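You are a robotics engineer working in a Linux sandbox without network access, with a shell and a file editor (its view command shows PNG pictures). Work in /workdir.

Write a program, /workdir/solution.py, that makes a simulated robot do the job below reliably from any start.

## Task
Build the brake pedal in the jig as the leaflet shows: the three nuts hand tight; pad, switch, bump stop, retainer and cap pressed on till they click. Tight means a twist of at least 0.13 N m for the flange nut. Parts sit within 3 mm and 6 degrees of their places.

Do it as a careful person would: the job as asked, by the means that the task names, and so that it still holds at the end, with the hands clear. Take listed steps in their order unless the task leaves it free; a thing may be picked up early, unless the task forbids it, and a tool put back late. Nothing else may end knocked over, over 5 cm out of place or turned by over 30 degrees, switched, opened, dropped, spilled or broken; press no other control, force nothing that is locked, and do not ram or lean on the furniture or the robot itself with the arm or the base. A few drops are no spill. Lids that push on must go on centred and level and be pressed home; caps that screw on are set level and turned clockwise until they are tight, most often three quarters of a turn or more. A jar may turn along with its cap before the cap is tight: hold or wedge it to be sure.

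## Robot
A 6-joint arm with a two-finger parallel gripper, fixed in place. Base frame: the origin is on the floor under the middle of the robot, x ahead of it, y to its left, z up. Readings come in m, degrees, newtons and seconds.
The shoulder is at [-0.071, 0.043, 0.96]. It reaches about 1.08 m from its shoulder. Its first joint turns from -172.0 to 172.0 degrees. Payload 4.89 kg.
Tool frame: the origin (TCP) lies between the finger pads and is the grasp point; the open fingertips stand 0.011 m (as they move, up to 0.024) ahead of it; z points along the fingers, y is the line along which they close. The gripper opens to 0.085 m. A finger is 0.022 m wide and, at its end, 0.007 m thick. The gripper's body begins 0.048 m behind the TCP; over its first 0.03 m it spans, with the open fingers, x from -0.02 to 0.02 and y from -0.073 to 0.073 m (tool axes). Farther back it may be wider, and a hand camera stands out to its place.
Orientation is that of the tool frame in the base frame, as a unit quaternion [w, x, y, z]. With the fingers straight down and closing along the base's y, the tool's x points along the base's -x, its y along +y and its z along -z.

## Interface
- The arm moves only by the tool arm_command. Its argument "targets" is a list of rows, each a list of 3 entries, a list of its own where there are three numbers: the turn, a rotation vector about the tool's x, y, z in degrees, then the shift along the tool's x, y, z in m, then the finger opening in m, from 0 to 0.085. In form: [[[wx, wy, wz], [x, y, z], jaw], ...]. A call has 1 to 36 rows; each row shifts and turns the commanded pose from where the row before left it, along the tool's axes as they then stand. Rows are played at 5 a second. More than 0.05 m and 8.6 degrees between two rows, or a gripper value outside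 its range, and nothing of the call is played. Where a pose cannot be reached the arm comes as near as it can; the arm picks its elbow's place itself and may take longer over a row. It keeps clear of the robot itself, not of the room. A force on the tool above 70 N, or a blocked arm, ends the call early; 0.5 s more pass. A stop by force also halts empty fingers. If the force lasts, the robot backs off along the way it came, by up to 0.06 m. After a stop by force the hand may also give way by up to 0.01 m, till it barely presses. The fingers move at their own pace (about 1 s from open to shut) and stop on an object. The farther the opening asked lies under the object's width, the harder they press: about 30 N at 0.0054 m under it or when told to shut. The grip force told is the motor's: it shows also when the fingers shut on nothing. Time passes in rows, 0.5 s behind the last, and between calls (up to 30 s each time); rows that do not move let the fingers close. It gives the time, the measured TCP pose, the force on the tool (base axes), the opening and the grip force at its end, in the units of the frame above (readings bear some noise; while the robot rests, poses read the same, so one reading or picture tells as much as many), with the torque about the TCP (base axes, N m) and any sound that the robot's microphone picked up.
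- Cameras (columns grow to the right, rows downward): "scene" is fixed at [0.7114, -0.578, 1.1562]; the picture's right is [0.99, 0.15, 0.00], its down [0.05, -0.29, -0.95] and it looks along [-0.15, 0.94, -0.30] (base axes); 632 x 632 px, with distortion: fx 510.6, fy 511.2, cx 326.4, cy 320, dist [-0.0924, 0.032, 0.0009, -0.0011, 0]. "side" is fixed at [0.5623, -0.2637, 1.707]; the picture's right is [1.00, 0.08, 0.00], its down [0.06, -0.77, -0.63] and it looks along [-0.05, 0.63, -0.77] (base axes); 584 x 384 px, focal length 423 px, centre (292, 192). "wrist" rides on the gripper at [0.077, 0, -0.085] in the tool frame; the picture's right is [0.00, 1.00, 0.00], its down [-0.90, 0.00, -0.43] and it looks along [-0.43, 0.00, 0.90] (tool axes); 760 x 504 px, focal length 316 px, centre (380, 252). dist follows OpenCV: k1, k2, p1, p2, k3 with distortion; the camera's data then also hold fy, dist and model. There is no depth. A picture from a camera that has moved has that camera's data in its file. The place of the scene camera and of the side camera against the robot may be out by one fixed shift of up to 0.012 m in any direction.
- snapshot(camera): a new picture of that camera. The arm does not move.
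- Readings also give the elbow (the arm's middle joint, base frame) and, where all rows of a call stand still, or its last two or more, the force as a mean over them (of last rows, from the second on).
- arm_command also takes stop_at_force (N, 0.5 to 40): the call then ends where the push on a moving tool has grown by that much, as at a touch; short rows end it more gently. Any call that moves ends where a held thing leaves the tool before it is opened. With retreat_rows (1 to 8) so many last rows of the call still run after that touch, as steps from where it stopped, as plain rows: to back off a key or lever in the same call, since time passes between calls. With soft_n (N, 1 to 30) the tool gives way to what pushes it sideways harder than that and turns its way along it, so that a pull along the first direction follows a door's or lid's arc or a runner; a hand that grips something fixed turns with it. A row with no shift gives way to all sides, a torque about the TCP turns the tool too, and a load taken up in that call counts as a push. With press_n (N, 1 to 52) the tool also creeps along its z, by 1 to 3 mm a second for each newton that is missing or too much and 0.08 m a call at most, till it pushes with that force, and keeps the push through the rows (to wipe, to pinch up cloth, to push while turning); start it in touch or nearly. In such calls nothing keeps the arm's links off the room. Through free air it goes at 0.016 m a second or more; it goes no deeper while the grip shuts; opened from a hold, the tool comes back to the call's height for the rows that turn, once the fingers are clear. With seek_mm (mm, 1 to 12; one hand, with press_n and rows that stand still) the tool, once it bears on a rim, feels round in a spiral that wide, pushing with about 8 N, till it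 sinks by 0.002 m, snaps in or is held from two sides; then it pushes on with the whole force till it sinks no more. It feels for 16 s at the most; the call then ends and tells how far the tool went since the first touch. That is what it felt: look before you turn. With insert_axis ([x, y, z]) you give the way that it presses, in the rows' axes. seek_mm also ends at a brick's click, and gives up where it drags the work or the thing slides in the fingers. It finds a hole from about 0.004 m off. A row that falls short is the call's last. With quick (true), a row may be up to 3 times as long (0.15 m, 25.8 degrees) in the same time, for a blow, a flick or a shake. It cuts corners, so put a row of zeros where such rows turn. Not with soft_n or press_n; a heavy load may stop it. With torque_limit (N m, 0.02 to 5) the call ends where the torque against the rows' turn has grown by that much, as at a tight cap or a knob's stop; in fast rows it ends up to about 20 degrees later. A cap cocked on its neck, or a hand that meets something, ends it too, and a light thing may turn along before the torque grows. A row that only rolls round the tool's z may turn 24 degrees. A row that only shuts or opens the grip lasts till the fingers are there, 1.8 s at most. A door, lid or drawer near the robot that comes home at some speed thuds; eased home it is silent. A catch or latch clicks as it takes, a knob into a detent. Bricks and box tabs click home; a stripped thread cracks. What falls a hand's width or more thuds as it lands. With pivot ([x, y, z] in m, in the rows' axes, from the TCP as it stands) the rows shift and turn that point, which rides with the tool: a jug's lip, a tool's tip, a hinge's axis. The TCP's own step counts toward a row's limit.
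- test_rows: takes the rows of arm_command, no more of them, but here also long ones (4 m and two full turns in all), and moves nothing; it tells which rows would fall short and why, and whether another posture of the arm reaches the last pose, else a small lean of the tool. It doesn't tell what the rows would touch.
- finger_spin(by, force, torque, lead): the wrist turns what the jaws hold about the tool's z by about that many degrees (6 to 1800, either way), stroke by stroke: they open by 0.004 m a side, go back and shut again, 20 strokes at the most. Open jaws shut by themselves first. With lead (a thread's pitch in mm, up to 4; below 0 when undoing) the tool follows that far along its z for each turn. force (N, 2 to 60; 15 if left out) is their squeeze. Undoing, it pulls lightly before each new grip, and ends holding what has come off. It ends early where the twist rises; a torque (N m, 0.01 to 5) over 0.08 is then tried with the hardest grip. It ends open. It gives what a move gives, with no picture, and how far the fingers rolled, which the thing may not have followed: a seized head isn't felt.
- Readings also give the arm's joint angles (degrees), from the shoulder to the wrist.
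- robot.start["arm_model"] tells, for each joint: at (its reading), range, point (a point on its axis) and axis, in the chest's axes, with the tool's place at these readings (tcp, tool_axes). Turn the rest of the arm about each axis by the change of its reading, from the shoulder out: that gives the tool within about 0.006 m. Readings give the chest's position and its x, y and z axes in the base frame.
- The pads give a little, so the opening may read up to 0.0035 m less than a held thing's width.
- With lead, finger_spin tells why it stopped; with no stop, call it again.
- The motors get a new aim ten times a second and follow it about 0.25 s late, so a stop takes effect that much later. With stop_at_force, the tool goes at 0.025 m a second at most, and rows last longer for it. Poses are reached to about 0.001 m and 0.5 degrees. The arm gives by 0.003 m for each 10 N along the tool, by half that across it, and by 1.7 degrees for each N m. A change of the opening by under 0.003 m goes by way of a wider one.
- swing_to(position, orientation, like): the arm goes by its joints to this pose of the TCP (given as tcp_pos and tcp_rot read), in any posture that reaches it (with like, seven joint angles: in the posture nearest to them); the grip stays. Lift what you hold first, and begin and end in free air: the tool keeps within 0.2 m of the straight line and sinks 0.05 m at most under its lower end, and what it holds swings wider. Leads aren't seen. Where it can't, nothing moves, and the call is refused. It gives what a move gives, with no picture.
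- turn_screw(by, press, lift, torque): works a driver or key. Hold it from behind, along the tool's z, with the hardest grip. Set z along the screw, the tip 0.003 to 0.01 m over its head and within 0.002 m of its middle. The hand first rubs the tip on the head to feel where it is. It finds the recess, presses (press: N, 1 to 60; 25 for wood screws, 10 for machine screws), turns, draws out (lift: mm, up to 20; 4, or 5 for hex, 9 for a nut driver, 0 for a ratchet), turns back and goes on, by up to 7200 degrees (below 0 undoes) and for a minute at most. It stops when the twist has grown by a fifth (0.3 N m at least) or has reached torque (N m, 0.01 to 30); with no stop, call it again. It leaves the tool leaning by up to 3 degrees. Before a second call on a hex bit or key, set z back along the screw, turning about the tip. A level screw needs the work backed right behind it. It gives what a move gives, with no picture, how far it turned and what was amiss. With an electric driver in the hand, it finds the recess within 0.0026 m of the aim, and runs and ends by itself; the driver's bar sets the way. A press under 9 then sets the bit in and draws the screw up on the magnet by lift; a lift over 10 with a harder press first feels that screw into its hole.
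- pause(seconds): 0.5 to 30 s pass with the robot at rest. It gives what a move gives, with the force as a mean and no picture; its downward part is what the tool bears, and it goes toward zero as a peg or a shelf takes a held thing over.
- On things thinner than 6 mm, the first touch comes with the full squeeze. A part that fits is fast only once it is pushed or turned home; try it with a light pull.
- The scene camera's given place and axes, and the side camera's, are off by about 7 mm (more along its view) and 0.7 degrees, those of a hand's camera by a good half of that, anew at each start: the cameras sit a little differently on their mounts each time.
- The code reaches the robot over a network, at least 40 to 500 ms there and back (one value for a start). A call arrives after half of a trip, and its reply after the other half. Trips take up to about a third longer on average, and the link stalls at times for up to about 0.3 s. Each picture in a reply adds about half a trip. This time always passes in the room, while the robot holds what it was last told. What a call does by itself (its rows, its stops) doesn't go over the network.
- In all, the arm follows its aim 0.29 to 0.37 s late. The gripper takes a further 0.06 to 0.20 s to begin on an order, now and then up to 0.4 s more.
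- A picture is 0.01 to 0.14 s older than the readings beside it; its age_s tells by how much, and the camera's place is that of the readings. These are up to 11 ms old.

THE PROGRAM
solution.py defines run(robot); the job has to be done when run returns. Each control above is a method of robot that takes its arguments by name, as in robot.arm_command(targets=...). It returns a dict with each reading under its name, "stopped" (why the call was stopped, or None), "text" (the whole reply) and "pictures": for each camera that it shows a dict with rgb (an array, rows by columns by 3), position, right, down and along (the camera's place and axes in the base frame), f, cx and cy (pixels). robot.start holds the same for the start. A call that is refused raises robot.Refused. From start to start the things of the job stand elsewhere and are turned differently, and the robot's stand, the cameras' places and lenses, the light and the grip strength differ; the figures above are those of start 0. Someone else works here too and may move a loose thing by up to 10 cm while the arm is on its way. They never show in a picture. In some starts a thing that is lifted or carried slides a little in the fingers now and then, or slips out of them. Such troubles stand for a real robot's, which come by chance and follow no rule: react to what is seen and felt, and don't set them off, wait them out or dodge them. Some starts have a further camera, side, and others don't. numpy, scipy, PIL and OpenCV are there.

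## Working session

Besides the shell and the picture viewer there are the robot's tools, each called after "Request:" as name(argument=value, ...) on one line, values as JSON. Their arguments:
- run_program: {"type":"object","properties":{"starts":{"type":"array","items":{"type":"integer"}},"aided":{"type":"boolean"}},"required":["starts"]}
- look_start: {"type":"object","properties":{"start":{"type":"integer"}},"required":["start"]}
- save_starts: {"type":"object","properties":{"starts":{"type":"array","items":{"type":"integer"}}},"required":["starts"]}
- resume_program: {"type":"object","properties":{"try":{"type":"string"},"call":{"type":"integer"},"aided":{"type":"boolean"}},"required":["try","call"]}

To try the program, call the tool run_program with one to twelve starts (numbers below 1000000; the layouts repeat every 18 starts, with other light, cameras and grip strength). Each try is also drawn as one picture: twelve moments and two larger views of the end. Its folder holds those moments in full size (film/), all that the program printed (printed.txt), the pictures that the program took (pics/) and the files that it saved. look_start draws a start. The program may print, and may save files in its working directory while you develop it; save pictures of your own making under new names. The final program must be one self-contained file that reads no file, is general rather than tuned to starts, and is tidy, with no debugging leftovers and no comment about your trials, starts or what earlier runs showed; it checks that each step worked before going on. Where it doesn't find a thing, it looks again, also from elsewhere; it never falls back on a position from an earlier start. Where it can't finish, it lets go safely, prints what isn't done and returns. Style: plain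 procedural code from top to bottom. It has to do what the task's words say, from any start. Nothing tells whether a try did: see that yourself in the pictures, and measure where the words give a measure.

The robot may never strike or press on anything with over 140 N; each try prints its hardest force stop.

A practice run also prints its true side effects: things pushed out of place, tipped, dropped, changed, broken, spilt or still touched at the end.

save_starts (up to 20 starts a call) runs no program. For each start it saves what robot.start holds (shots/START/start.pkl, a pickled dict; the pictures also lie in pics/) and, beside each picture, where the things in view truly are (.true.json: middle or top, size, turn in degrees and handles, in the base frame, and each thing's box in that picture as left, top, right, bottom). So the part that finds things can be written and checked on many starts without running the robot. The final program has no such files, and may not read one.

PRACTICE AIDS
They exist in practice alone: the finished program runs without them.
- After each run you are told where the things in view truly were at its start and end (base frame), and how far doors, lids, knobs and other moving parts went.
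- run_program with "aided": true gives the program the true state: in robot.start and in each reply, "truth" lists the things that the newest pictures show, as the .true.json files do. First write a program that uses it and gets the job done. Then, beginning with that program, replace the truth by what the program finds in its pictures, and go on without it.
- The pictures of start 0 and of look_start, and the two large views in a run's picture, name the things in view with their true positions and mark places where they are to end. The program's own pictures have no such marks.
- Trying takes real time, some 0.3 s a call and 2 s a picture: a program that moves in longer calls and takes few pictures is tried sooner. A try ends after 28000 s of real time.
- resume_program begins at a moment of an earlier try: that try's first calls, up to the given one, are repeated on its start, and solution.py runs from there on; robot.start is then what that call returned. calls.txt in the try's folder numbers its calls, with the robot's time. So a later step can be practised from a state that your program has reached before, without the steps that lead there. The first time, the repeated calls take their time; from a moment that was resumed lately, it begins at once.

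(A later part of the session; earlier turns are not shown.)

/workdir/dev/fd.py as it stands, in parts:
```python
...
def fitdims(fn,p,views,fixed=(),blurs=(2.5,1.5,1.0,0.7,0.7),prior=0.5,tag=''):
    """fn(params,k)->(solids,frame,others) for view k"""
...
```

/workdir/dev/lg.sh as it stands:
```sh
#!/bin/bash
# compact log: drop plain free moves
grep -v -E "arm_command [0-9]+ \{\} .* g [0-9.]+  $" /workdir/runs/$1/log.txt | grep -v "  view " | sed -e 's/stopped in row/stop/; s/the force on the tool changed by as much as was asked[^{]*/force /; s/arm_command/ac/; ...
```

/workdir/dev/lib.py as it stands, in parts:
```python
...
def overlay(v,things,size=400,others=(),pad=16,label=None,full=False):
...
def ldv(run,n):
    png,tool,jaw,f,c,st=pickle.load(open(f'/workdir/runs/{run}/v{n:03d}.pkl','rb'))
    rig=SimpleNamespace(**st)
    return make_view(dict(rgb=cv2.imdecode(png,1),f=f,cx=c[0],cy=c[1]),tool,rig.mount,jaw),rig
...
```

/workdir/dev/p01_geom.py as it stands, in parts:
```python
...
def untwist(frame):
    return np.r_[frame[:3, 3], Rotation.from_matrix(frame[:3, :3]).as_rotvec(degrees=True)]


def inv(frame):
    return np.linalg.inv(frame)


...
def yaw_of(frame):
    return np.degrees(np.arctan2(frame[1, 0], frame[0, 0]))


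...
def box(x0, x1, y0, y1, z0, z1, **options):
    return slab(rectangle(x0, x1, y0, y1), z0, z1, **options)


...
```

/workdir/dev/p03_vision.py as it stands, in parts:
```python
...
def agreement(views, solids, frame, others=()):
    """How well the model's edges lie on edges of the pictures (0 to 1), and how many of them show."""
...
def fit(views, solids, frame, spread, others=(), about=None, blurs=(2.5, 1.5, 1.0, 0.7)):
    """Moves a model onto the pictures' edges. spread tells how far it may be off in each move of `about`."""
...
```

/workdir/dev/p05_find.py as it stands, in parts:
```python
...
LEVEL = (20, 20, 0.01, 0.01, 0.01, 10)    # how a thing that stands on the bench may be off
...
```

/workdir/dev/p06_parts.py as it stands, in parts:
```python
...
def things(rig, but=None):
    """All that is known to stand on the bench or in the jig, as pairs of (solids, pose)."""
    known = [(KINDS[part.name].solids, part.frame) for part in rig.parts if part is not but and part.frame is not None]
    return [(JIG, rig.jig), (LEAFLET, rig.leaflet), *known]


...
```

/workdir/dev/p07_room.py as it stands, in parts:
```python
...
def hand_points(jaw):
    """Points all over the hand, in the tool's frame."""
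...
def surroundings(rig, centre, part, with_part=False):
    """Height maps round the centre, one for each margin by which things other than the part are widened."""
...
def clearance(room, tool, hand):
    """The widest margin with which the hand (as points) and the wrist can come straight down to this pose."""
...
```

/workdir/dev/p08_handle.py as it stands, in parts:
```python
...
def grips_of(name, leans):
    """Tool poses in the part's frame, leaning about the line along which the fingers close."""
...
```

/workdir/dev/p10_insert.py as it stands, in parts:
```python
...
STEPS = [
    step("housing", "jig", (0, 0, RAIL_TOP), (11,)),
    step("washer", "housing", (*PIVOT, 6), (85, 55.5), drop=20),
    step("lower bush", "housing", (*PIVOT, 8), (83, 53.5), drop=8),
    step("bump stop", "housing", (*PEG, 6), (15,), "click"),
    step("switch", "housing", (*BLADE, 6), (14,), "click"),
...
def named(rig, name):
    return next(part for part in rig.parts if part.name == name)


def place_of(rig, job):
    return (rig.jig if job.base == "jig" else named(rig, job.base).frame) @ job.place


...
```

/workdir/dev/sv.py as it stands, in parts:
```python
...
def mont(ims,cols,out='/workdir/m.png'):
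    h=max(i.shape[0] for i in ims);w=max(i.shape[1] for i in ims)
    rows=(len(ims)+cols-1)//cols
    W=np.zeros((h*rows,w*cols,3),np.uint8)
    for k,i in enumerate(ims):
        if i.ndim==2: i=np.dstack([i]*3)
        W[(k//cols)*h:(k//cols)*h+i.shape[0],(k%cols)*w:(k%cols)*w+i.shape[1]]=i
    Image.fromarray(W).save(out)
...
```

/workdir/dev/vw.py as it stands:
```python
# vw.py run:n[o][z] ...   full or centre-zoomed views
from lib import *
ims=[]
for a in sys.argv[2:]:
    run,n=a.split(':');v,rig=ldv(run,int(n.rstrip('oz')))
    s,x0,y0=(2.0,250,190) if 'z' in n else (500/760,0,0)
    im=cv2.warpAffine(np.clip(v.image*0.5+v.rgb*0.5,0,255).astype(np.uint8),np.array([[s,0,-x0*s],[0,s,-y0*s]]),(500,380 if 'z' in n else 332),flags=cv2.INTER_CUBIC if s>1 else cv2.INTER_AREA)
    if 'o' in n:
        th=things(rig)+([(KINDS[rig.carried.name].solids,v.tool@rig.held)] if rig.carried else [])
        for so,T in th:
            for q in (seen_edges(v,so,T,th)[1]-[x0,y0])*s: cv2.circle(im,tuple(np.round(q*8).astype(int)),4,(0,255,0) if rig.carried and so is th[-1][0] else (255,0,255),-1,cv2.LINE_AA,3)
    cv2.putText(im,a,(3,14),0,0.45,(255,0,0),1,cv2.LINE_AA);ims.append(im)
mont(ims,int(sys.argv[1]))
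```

Request:
resume_program(try="029_start17", call=82, aided=true)

```text
start 17: the program ran to its end; ended at 332 s after 91 calls; force stops 0; side effects: none; picture: runs/030_start17/film.png
truly, at the start (base frame, m): pedal housing middle [0.354, 0.71, 0.786], turned 41.0 degrees; bare pedal arm middle [0.298, 0.344, 0.763], turned -53.0 degrees; thrust washer middle [0.531, 0.125, 0.751], turned -50.0 degrees; flanged bush middle [0.781, 0.183, 0.748], turned 32.0 degrees; spacer tube middle [0.671, 0.038, 0.768], turned -167.0 degrees; thrust washer middle [0.563, 0.091, 0.745], turned -42.0 degrees; flanged bush middle [0.521, 0.184, 0.748], turned -36.0 degrees; spacer tube middle [0.684, 0.149, 0.768], turned -99.0 degrees; push rod middle [0.13, 0.514, 0.745], turned -143.0 degrees; spring sleeve middle [0.637, 0.139, 0.748], turned 96.0 degrees; return spring middle [0.824, 0.354, 0.747], turned -15.0 degrees; housing cover middle [0.188, 0.601, 0.751], turned -52.0 degrees; ribbed pad middle [0.735, -0.096, 0.765], turned 151.0 degrees; rod retainer middle [0.649, 0.255, 0.746], turned -119.0 degrees; bump stop middle [0.649, 0.087, 0.754], turned -10.0 degrees; stop lamp switch middle [0.571, 0.009, 0.755], turned 147.0 degrees
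truly, at the end (base frame, m): pedal housing middle [0.354, 0.71, 0.786], turned 41.0 degrees; bare pedal arm middle [0.298, 0.344, 0.763], turned -53.0 degrees; thrust washer middle [0.531, 0.125, 0.751], turned -50.0 degrees; flanged bush middle [0.781, 0.183, 0.748], turned 32.0 degrees; spacer tube middle [0.671, 0.038, 0.768], turned -167.0 degrees; thrust washer middle [0.425, 0.234, 0.741], turned 102.0 degrees; flanged bush middle [0.521, 0.184, 0.748], turned -36.0 degrees; spacer tube middle [0.684, 0.149, 0.768], turned -99.0 degrees; push rod middle [0.13, 0.514, 0.745], turned -143.0 degrees; spring sleeve middle [0.637, 0.139, 0.748], turned 96.0 degrees; return spring middle [0.824, 0.354, 0.747], turned -15.0 degrees; housing cover middle [0.188, 0.601, 0.751], turned -52.0 degrees; ribbed pad middle [0.735, -0.096, 0.765], turned 151.0 degrees; rod retainer middle [0.649, 0.255, 0.746], turned -119.0 degrees; bump stop middle [0.649, 0.087, 0.754], turned -10.0 degrees; stop lamp switch middle [0.571, 0.009, 0.755], turned 147.0 degrees
FAILED Trouble('a free move was stopped: stopped in row 1: the held thing left the tool; the commanded pose is now the measured one')
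```

```bash
cd /workdir/dev; grep -v "  > " ../runs/030_start17/log.txt | cut -c1-200
```

```text
[82 29s] === VARIANT 50 2 23.5
[82 29s] yaw 165 8 [-0.62  0.26 -0.74  0.17  0.97  0.2   0.77 -0.   -0.64]
[85 32s]   view 27
[85 32s] seen True [ 218.83 -153.04  -22.     -0.     -0.      0.43]
[88 34s] tip z over seat [ 0.79  1.04 -0.22]
[89 35s] closed 23.5 24.8 3.4 tip [2.03 0.28 0.21] [ 0.2 -0.5  1.3]
[90 36s] lifted None 24.8 4.1 [ 1.62  0.39 24.68]
[91 38s]   view 28
[91 38s] HELD
[93 40s] again 24.8 3.5
[94 41s]   view 29
[97 44s] === VARIANT 50 2 0
[97 44s] yaw 180 8 [-0.64  0.   -0.77  0.    1.    0.    0.77 -0.   -0.64]
[99 46s]   view 30
[99 46s] seen True [ 218.1  -152.3   -22.     -0.     -0.      0.43]
[106 49s] tip z over seat [2.34 0.78 0.09]
[107 49s] closed 0 0.0 25.8 tip [1.71 0.59 0.9 ] [-1.1 -0.3 -0.3]
[108 50s] lifted None 0.0 26.8 [ 1.21  0.59 26.3 ]
[109 52s]   view 31
[109 52s] NOT HELD
[111 52s] === VARIANT 50 0.5 23.5
[111 52s] yaw 165 8 [-0.62  0.26 -0.74  0.17  0.97  0.2   0.77 -0.   -0.64]
[113 54s]   view 32
[113 54s] seen True [ 218.18 -151.86  -22.     -0.     -0.      0.43]
[120 57s] tip z over seat [-0.09  0.55  0.03]
[121 58s] closed 23.5 24.8 2.7 tip [0.13 0.5  0.09] [ 0.3 -0.8 -0.8]
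[122 60s] lifted None 24.8 3.1 [ 0.01  0.57 25.39]
[123 61s]   view 33
[123 61s] HELD
[125 63s] again 24.8 2.8
[126 64s]   view 34
[129 67s] === VARIANT 35 1 23.5
[129 67s] yaw 195 8 [-0.79 -0.26 -0.55 -0.21  0.97 -0.15  0.57 -0.   -0.82]
[132 69s]   view 35
[132 69s] seen True [ 217.33 -152.94  -22.     -0.     -0.      0.43]
[139 73s] tip z over seat [ 0.45  0.71 -0.  ]
[140 74s] closed 23.5 24.9 3.3 tip [ 0.62  0.87 -0.07] [ 0.5 -0.6  2. ]
[141 75s] lifted None 24.9 3.0 [ 0.98 -0.48 25.83]
[142 76s]   view 36
[142 76s] HELD
[144 78s] again 24.9 3.0
[145 79s]   view 37
[148 82s] === VARIANT 50 3.5 23.5
[148 82s] yaw 180 8 [-0.64  0.   -0.77  0.    1.    0.    0.77 -0.   -0.64]
[151 85s]   view 38
[151 85s] seen True [ 218.62 -153.71  -22.     -0.     -0.      0.43]
[154 86s] tip z over seat [ 3.22 -1.1   0.04]
[155 87s] closed 23.5 24.4 1.3 tip [ 3.52 -0.9   0.  ] [-0.4 -1.2  0.8]
[156 89s] lifted None 24.0 0.5 [ 3.54 -1.3  24.19]
[157 90s]   view 39
[157 90s] NOT HELD
[159 91s] === VARIANT 35 1 0
[159 91s] yaw 195 8 [-0.79 -0.26 -0.55 -0.21  0.97 -0.15  0.57 -0.   -0.82]
[161 93s]   view 40
[161 93s] seen True [ 214.12 -157.64  -22.     -0.     -0.      0.43]
[168 96s] tip z over seat [0.72 0.04 0.13]
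[169 97s] closed 0 24.6 33.1 tip [ 0.92 -1.13  0.11] [0.8 0.6 2.3]
[170 99s] lifted None 24.6 33.0 [ 2.43  0.23 24.71]
[171 100s]   view 41
[171 100s] HELD
[172 101s] Traceback (most recent call last):
  File "solution.py", line 1627, in run
    move(rig,pose(z=150)@at);move(rig,pose(z=10)@at)
    ~~~~^^^^^^^^^^^^^^^^^^^^
  File "solution.py", line 604, in move
    raise Trouble(f"a free move was stopped: {stopped}")
<run_path>.Trouble: a free move was stopped: stopped in row 1: the held thing left the tool; the commanded pose is now the measured one

[173 101s]   view 42
```

```bash
cd /workdir/dev
for s in 1 2 5 6; do echo "== $s"; grep -B4 -A1 SLIPPED ../runs/027_start$s/log.txt | cut -c1-220; done; grep -n "held 1\|held 2\|held 6\|held 9" ../runs/027_start2/log.txt | head -5; sed -n '85,100p' ../runs/027_start2/calls.txt | cut -c1-200
```

```text
== 1
[53 350s]   > arm_command 1 {} p [407.  971.6 827.8] F [0.8, 0.6, 0.7] T [0.15, -0.1, -0.05] w 9.0 g 35.9  {'mean force': [0.32, 0.26, 0.64]}
[53 350s] held 9.0
[54 351s]   > arm_command 2 {} p [407.6 970.6 847.1] F [-0.1, 0.5, -4.0] T [-0.04, -0.13, 0.01] w 9.0 g 35.7  
[55 353s]   > arm_command 7 {} p [406.7 971.3 955.2] F [-0.2, -0.1, -0.9] T [0.0, -0.01, 0.01] w 0.0 g 29.0  
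[55 353s] SLIPPED [-234.5   208.58  193.12 -120.04   88.12   45.98]
[55 353s] CHECKPOINT slip55 call 55 clock 139.6
== 2
[121 489s]   > arm_command 1 {} p [882.3 421.8 771.6] F [-0.4, 0.5, 0.9] T [0.02, 0.0, 0.02] w 17.2 g 36.0  {'mean force': [0.16, 0.07, 0.27]}
[121 489s] held 17.2
[122 490s]   > arm_command 2 {} p [881.7 421.6 791.1] F [-0.9, 0.8, -0.5] T [0.02, -0.02, 0.0] w 17.2 g 36.2  
[123 491s]   > arm_command 7 {} p [882.6 420.8 890.7] F [-0.5, -0.6, -0.4] T [0.0, -0.01, -0.01] w 0.1 g 28.8 stopped in row 7: the held thing left the tool; the commanded pose is now the measured one 
[123 491s] SLIPPED [441.41 207.28 128.81 -92.4  144.44   7.99]
[123 491s] CHECKPOINT slip123 call 123 clock 278.5
== 5
[152 607s]   > arm_command 1 {} p [891.7 204.8 774.1] F [-0.3, -0.3, -0.3] T [-0.01, 0.0, 0.03] w 15.8 g 33.2  {'mean force': [0.18, -0.12, 0.17]}
[152 607s] held 15.8
[153 608s]   > arm_command 2 {} p [891.9 204.6 794.3] F [-0.3, -0.7, -0.3] T [-0.01, -0.01, -0.02] w 15.8 g 32.7  
[154 609s]   > arm_command 7 {} p [890.8 206.2 902.2] F [0.6, 0.7, 0.0] T [0.02, -0.02, 0.0] w 0.0 g 26.4  {'heard': 'thud'}
[154 609s] SLIPPED [ 499.48   11.34  140.01   69.52 -165.87   -0.1 ]
[154 609s] CHECKPOINT slip154 call 154 clock 309.3
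== 6
[696 1365s]   > arm_command 1 {} p [889.1 353.8 768.8] F [-0.2, 0.3, -0.6] T [-0.01, -0.02, 0.01] w 16.8 g 20.2  {'mean force': [0.04, -0.09, 0.18]}
[696 1365s] held 16.8
[697 1366s]   > arm_command 2 {} p [889.3 353.6 787.4] F [-0.8, 0.0, -0.1] T [-0.03, 0.06, 0.03] w 17.3 g 0.0  
[698 1366s]   > arm_command 7 {} p [889.2 353.6 787.7] F [-0.3, -0.1, 0.3] T [0.02, -0.01, 0.0] w 0.0 g 15.6 stopped in row 2: the held thing left the tool; the commanded pose is now the measured one 
[698 1366s] SLIPPED [ 443.99  164.28   25.71 -109.58  136.6     5.69]
[698 1366s] CHECKPOINT slip698 call 698 clock 1455.2
35:[53 405s] held 6.8
82:[83 442s] held 26.0
134:[121 489s] held 17.2
161:[143 511s] held 17.4
206:[176 551s] held 15.4
85 210.7 s arm_command
86 215.3 s arm_command
87 216.4 s arm_command
88 216.7 s snapshot
89 218.7 s arm_command
90 219.8 s arm_command
91 220.9 s arm_command
92 222.1 s arm_command
93 223.2 s arm_command
94 225.6 s arm_command
95 228.5 s arm_command
96 229.6 s arm_command
97 230.7 s arm_command
98 231.8 s arm_command
99 232.9 s arm_command
100 234.1 s arm_command
```

```bash
cd /workdir/dev; cat > d5.py <<'E'
from fd import *
def model(p): return [box(-p.L,p.L,-p.W,p.W,0,p.t,spacing=2.5)]+[box(s*p.X-p.w,s*p.X+p.w,-p.B,p.B,p.t,p.h) for s in (-1,1)]
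data=[]
for s in (0,1,2,5,6,7,8,9,11,17):
    vs=[ldv(f'027_start{s}',n)[0] for n in (19,20,21)] if s not in (5,) else None
    st=pickle.load(open(f'/workdir/runs/027_start{s}/cp_prepared.pkl','rb'));n=st[2];rig=SimpleNamespace(**st[0])
    vs=[ldv(f'027_start{s}',k)[0] for k in (n-2,n-1,n)]
    rack=named(rig,'rack');data.append([vs,rack.frame,things(rig,rack),rig])
p=dict(L=49,W=22,t=4,X=28.5,w=4,B=22,h=12)
for it in range(3):
    for d in data: d[1]=fit(d[0],model(SimpleNamespace(**p)),d[1],LEVEL,d[2])
    views=[v for d in data for v in d[0]]
    p=fitdims(lambda q,k:(model(q),data[k//3][1],data[k//3][2]),p,views,prior=0.05)
for d in data:
    so=model(SimpleNamespace(**p));print(np.round(agreement(d[0],so,d[1],d[2])[0],2),[np.round(untwist(inv(d[1])@w.frame),1) for w in d[3].parts if w.name=='washer' and w.frame is not None])
mont([overlay(v,[(so,d[1])],330,d[2]) for d in (data[5],data[6],data[9]) for v in d[0]],3)
E
python d5.py
```

```text
 L=49.71 W=21.73 t=2.74 X=29.08 w=3.91 B=22.05 h=11.07 n 7880
 L=49.73 W=21.72 t=2.76 X=29.10 w=3.92 B=22.04 h=11.05 n 7852
 L=49.73 W=21.72 t=2.76 X=29.10 w=3.92 B=22.04 h=11.06 n 7852
0.83 [array([-29.1,  -0.1,  12. ,  -0. ,  -0. ,   0.1]), array([28.4, 10.3, 12. , -0. , -0. ,  0.1])]
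0.72 [array([-28.9,   0. ,  12.3,  -0. ,  -9.9,  -0.1]), array([26.5,  5.3, 12. ,  0. ,  0. , -0.1])]
0.78 [array([-29.1,  -0.2,  12. ,   0. ,   0. ,   0. ]), array([26.9, -1.9, 12. ,  0. ,  0. ,  0. ])]
0.71 [array([-25.5,   1.5,  13.3,  -0. ,  -8.2,  -0.1]), array([27.5,  5.7, 12. ,  0. ,  0. , -0.1])]
0.82 [array([32.3, -8.4, 12. , -0. ,  0. , -0.1]), array([-30.9,  -3.2,  12. ,  -0. ,   0. ,  -0.1])]
0.78 [array([28.7, -5.9, 12. ,  0. , -0. , -0. ]), array([-23.3,   8.1,  10.5,   0. ,  32. ,  -0. ])]
0.79 [array([-30.8,  -2.4,  11.3,  -0. ,  -7.1,  -0. ]), array([ 23.1,   4.4,   9.8,  -0. , -32.2,  -0. ])]
0.78 [array([-26.9,  -4.4,  12. ,   0. ,   0. ,  -0. ]), array([29.1, -0.1, 12. ,  0. ,  0. , -0. ])]
0.82 [array([27.9,  3.4, 12. ,  0. ,  0. ,  0. ]), array([-32.3,   2.7,  12. ,   0. ,  -0. ,   0. ])]
0.74 [array([-10. ,  -2.4,   4. ,  -0. ,   0. ,   0. ]), array([36.2, -4.5,  8.8, -0. , 29.9,  0. ])]
```

View /workdir/m.png

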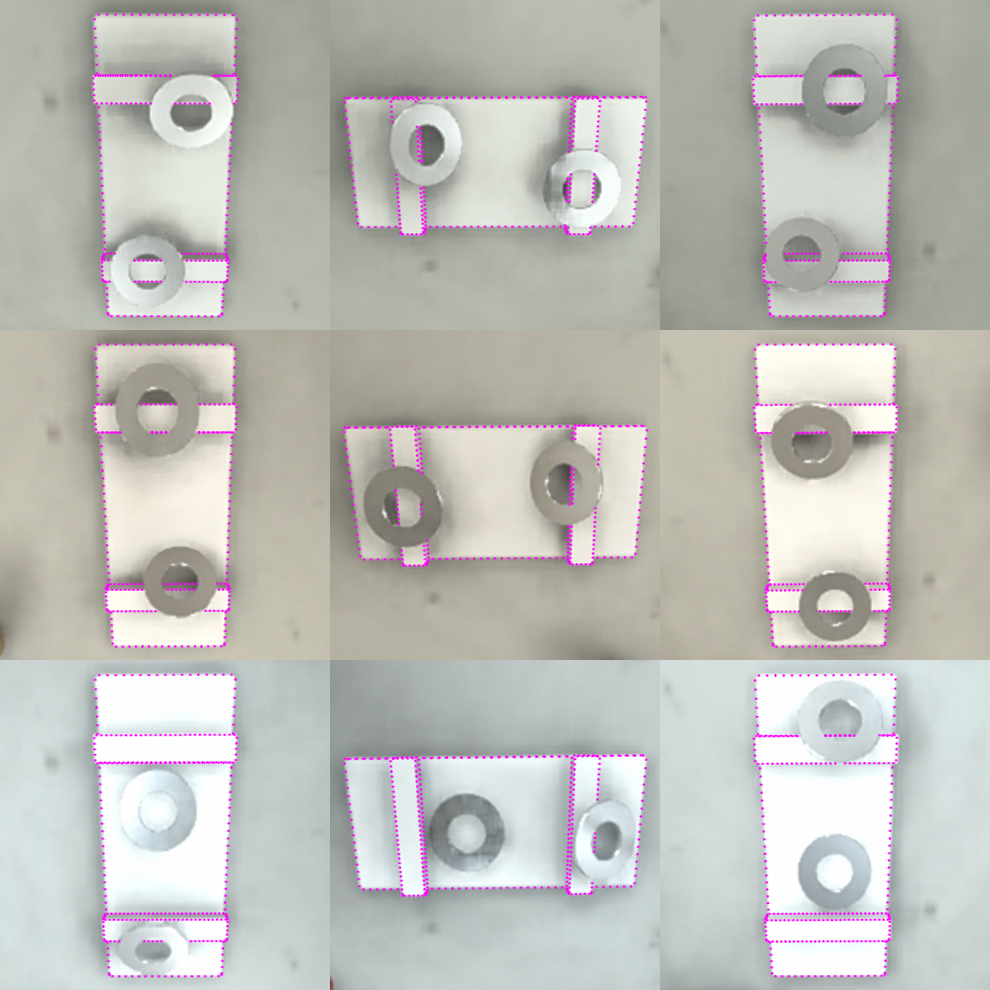

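```bash
cd /workdir/dev; ./lg.sh 027_start1 220 | sed -n '/STEP 0/,$p' | head -30; python vw.py 2 027_start1:22o 027_start1:23o 027_start1:2 027_start1:8o
cat > e9.py <<'E'
from lib import *
st=pickle.load(open('/workdir/runs/027_start2/cp_done6.pkl','rb'))[0];rig=SimpleNamespace(**st)
job=STEPS[7];goal=place_of(rig,job);room=surroundings(rig,goal[:3,3],named(rig,'rod'))
for lean in (0,10,-10):
  row=[]
  for g in grips_of('rod',(lean,)):
    hand=np.vstack([hand_points(g.width),hand_points(g.width+6)])
    row.append((round(yaw_of(g.tool)),clearance(room,goal@g.tool,hand)))
  print(lean,row)
E
python e9.py
```

```text
[46 334s] === STEP 0 housing
[46 334s] part at [-236.98  218.42  -22.     -0.      0.    177.48]
[46 336s] grip False {'width': 9.6, 'lean': 42, 'rank': 1, 'opening': 21.6, 'margin': 8} 110.0
[51 348s]   > ac 15 {'stop_at_force': 6.0} p [406.1 972.1 829.4] F [0.4, -0.5, -0.2] T [0.01, -0.02, 0.0] w 22.1 g 0.2  
[53 350s]   > ac 1 {} p [407.  971.6 827.8] F [0.8, 0.6, 0.7] T [0.15, -0.1, -0.05] w 9.0 g 35.9  {'mean force': [0.32, 0.26, 0.64]}
[53 350s] held 9.0
[55 353s] SLIPPED [-234.5   208.58  193.12 -120.04   88.12   45.98]
[55 353s] CHECKPOINT slip55 call 55 clock 139.6
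[56 354s]   > ac 1 {} p [407.  971.3 955. ] F [-0.8, 0.2, 0.3] T [0.0, -0.02, 0.02] w 0.0 g 28.6 stop 1: the held thing left the tool; the commanded pose is now the measured one {'mean force': [-0.26, -0.24, 0.32]}
[56 354s] Traceback (most recent call last):
  File "solution.py", line 1517, in fit_part
    fetch(rig, job)
    ~~~~~^^^^^^^^^^
  File "solution.py", line 1463, in fetch
    lift(rig)
    ~~~~^^^^^
  File "solution.py", line 1377, in lift
    move(rig, top, step=30)
    ~~~~^^^^^^^^^^^^^^^^^^^
  File "solution.py", line 602, in move
    stopped = play(rig, frames)
  File "solution.py", line 591, in play
    raise Slipped(f"the {rig.carried.name} slipped out of the fingers")
<run_path>.Slipped: the housing slipped out of the fingers

During handling of the above exception, another exception occurred:

Traceback (most recent call last):
  File "solution.py", line 1605, in run
    fit_part(rig,STEPS[k]);checkpoint(rig,f'done{k}')
0 [(60, 5), (70, 0), (80, 0), (90, 0), (100, 0), (110, 0), (120, 0), (-120, 5), (-110, 0), (-100, 0), (-90, 0), (-80, 0), (-70, 0), (-60, 0), (90, 0), (-90, 0)]
10 [(60, 1.5), (70, 0), (80, 0), (90, 0), (100, 0), (110, 1.5), (120, 1.5), (-120, 5), (-110, 0.5), (-100, 0), (-90, 0), (-80, 0), (-70, 0), (-60, 0), (90, 0), (-90, 0)]
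-10 [(60, 5), (70, 0.5), (80, 0), (90, 0), (100, 0), (110, 0), (120, 0), (-120, 1.5), (-110, 0), (-100, 0), (-90, 0), (-80, 0), (-70, 1.5), (-60, 1.5), (90, 0), (-90, 0)]
```

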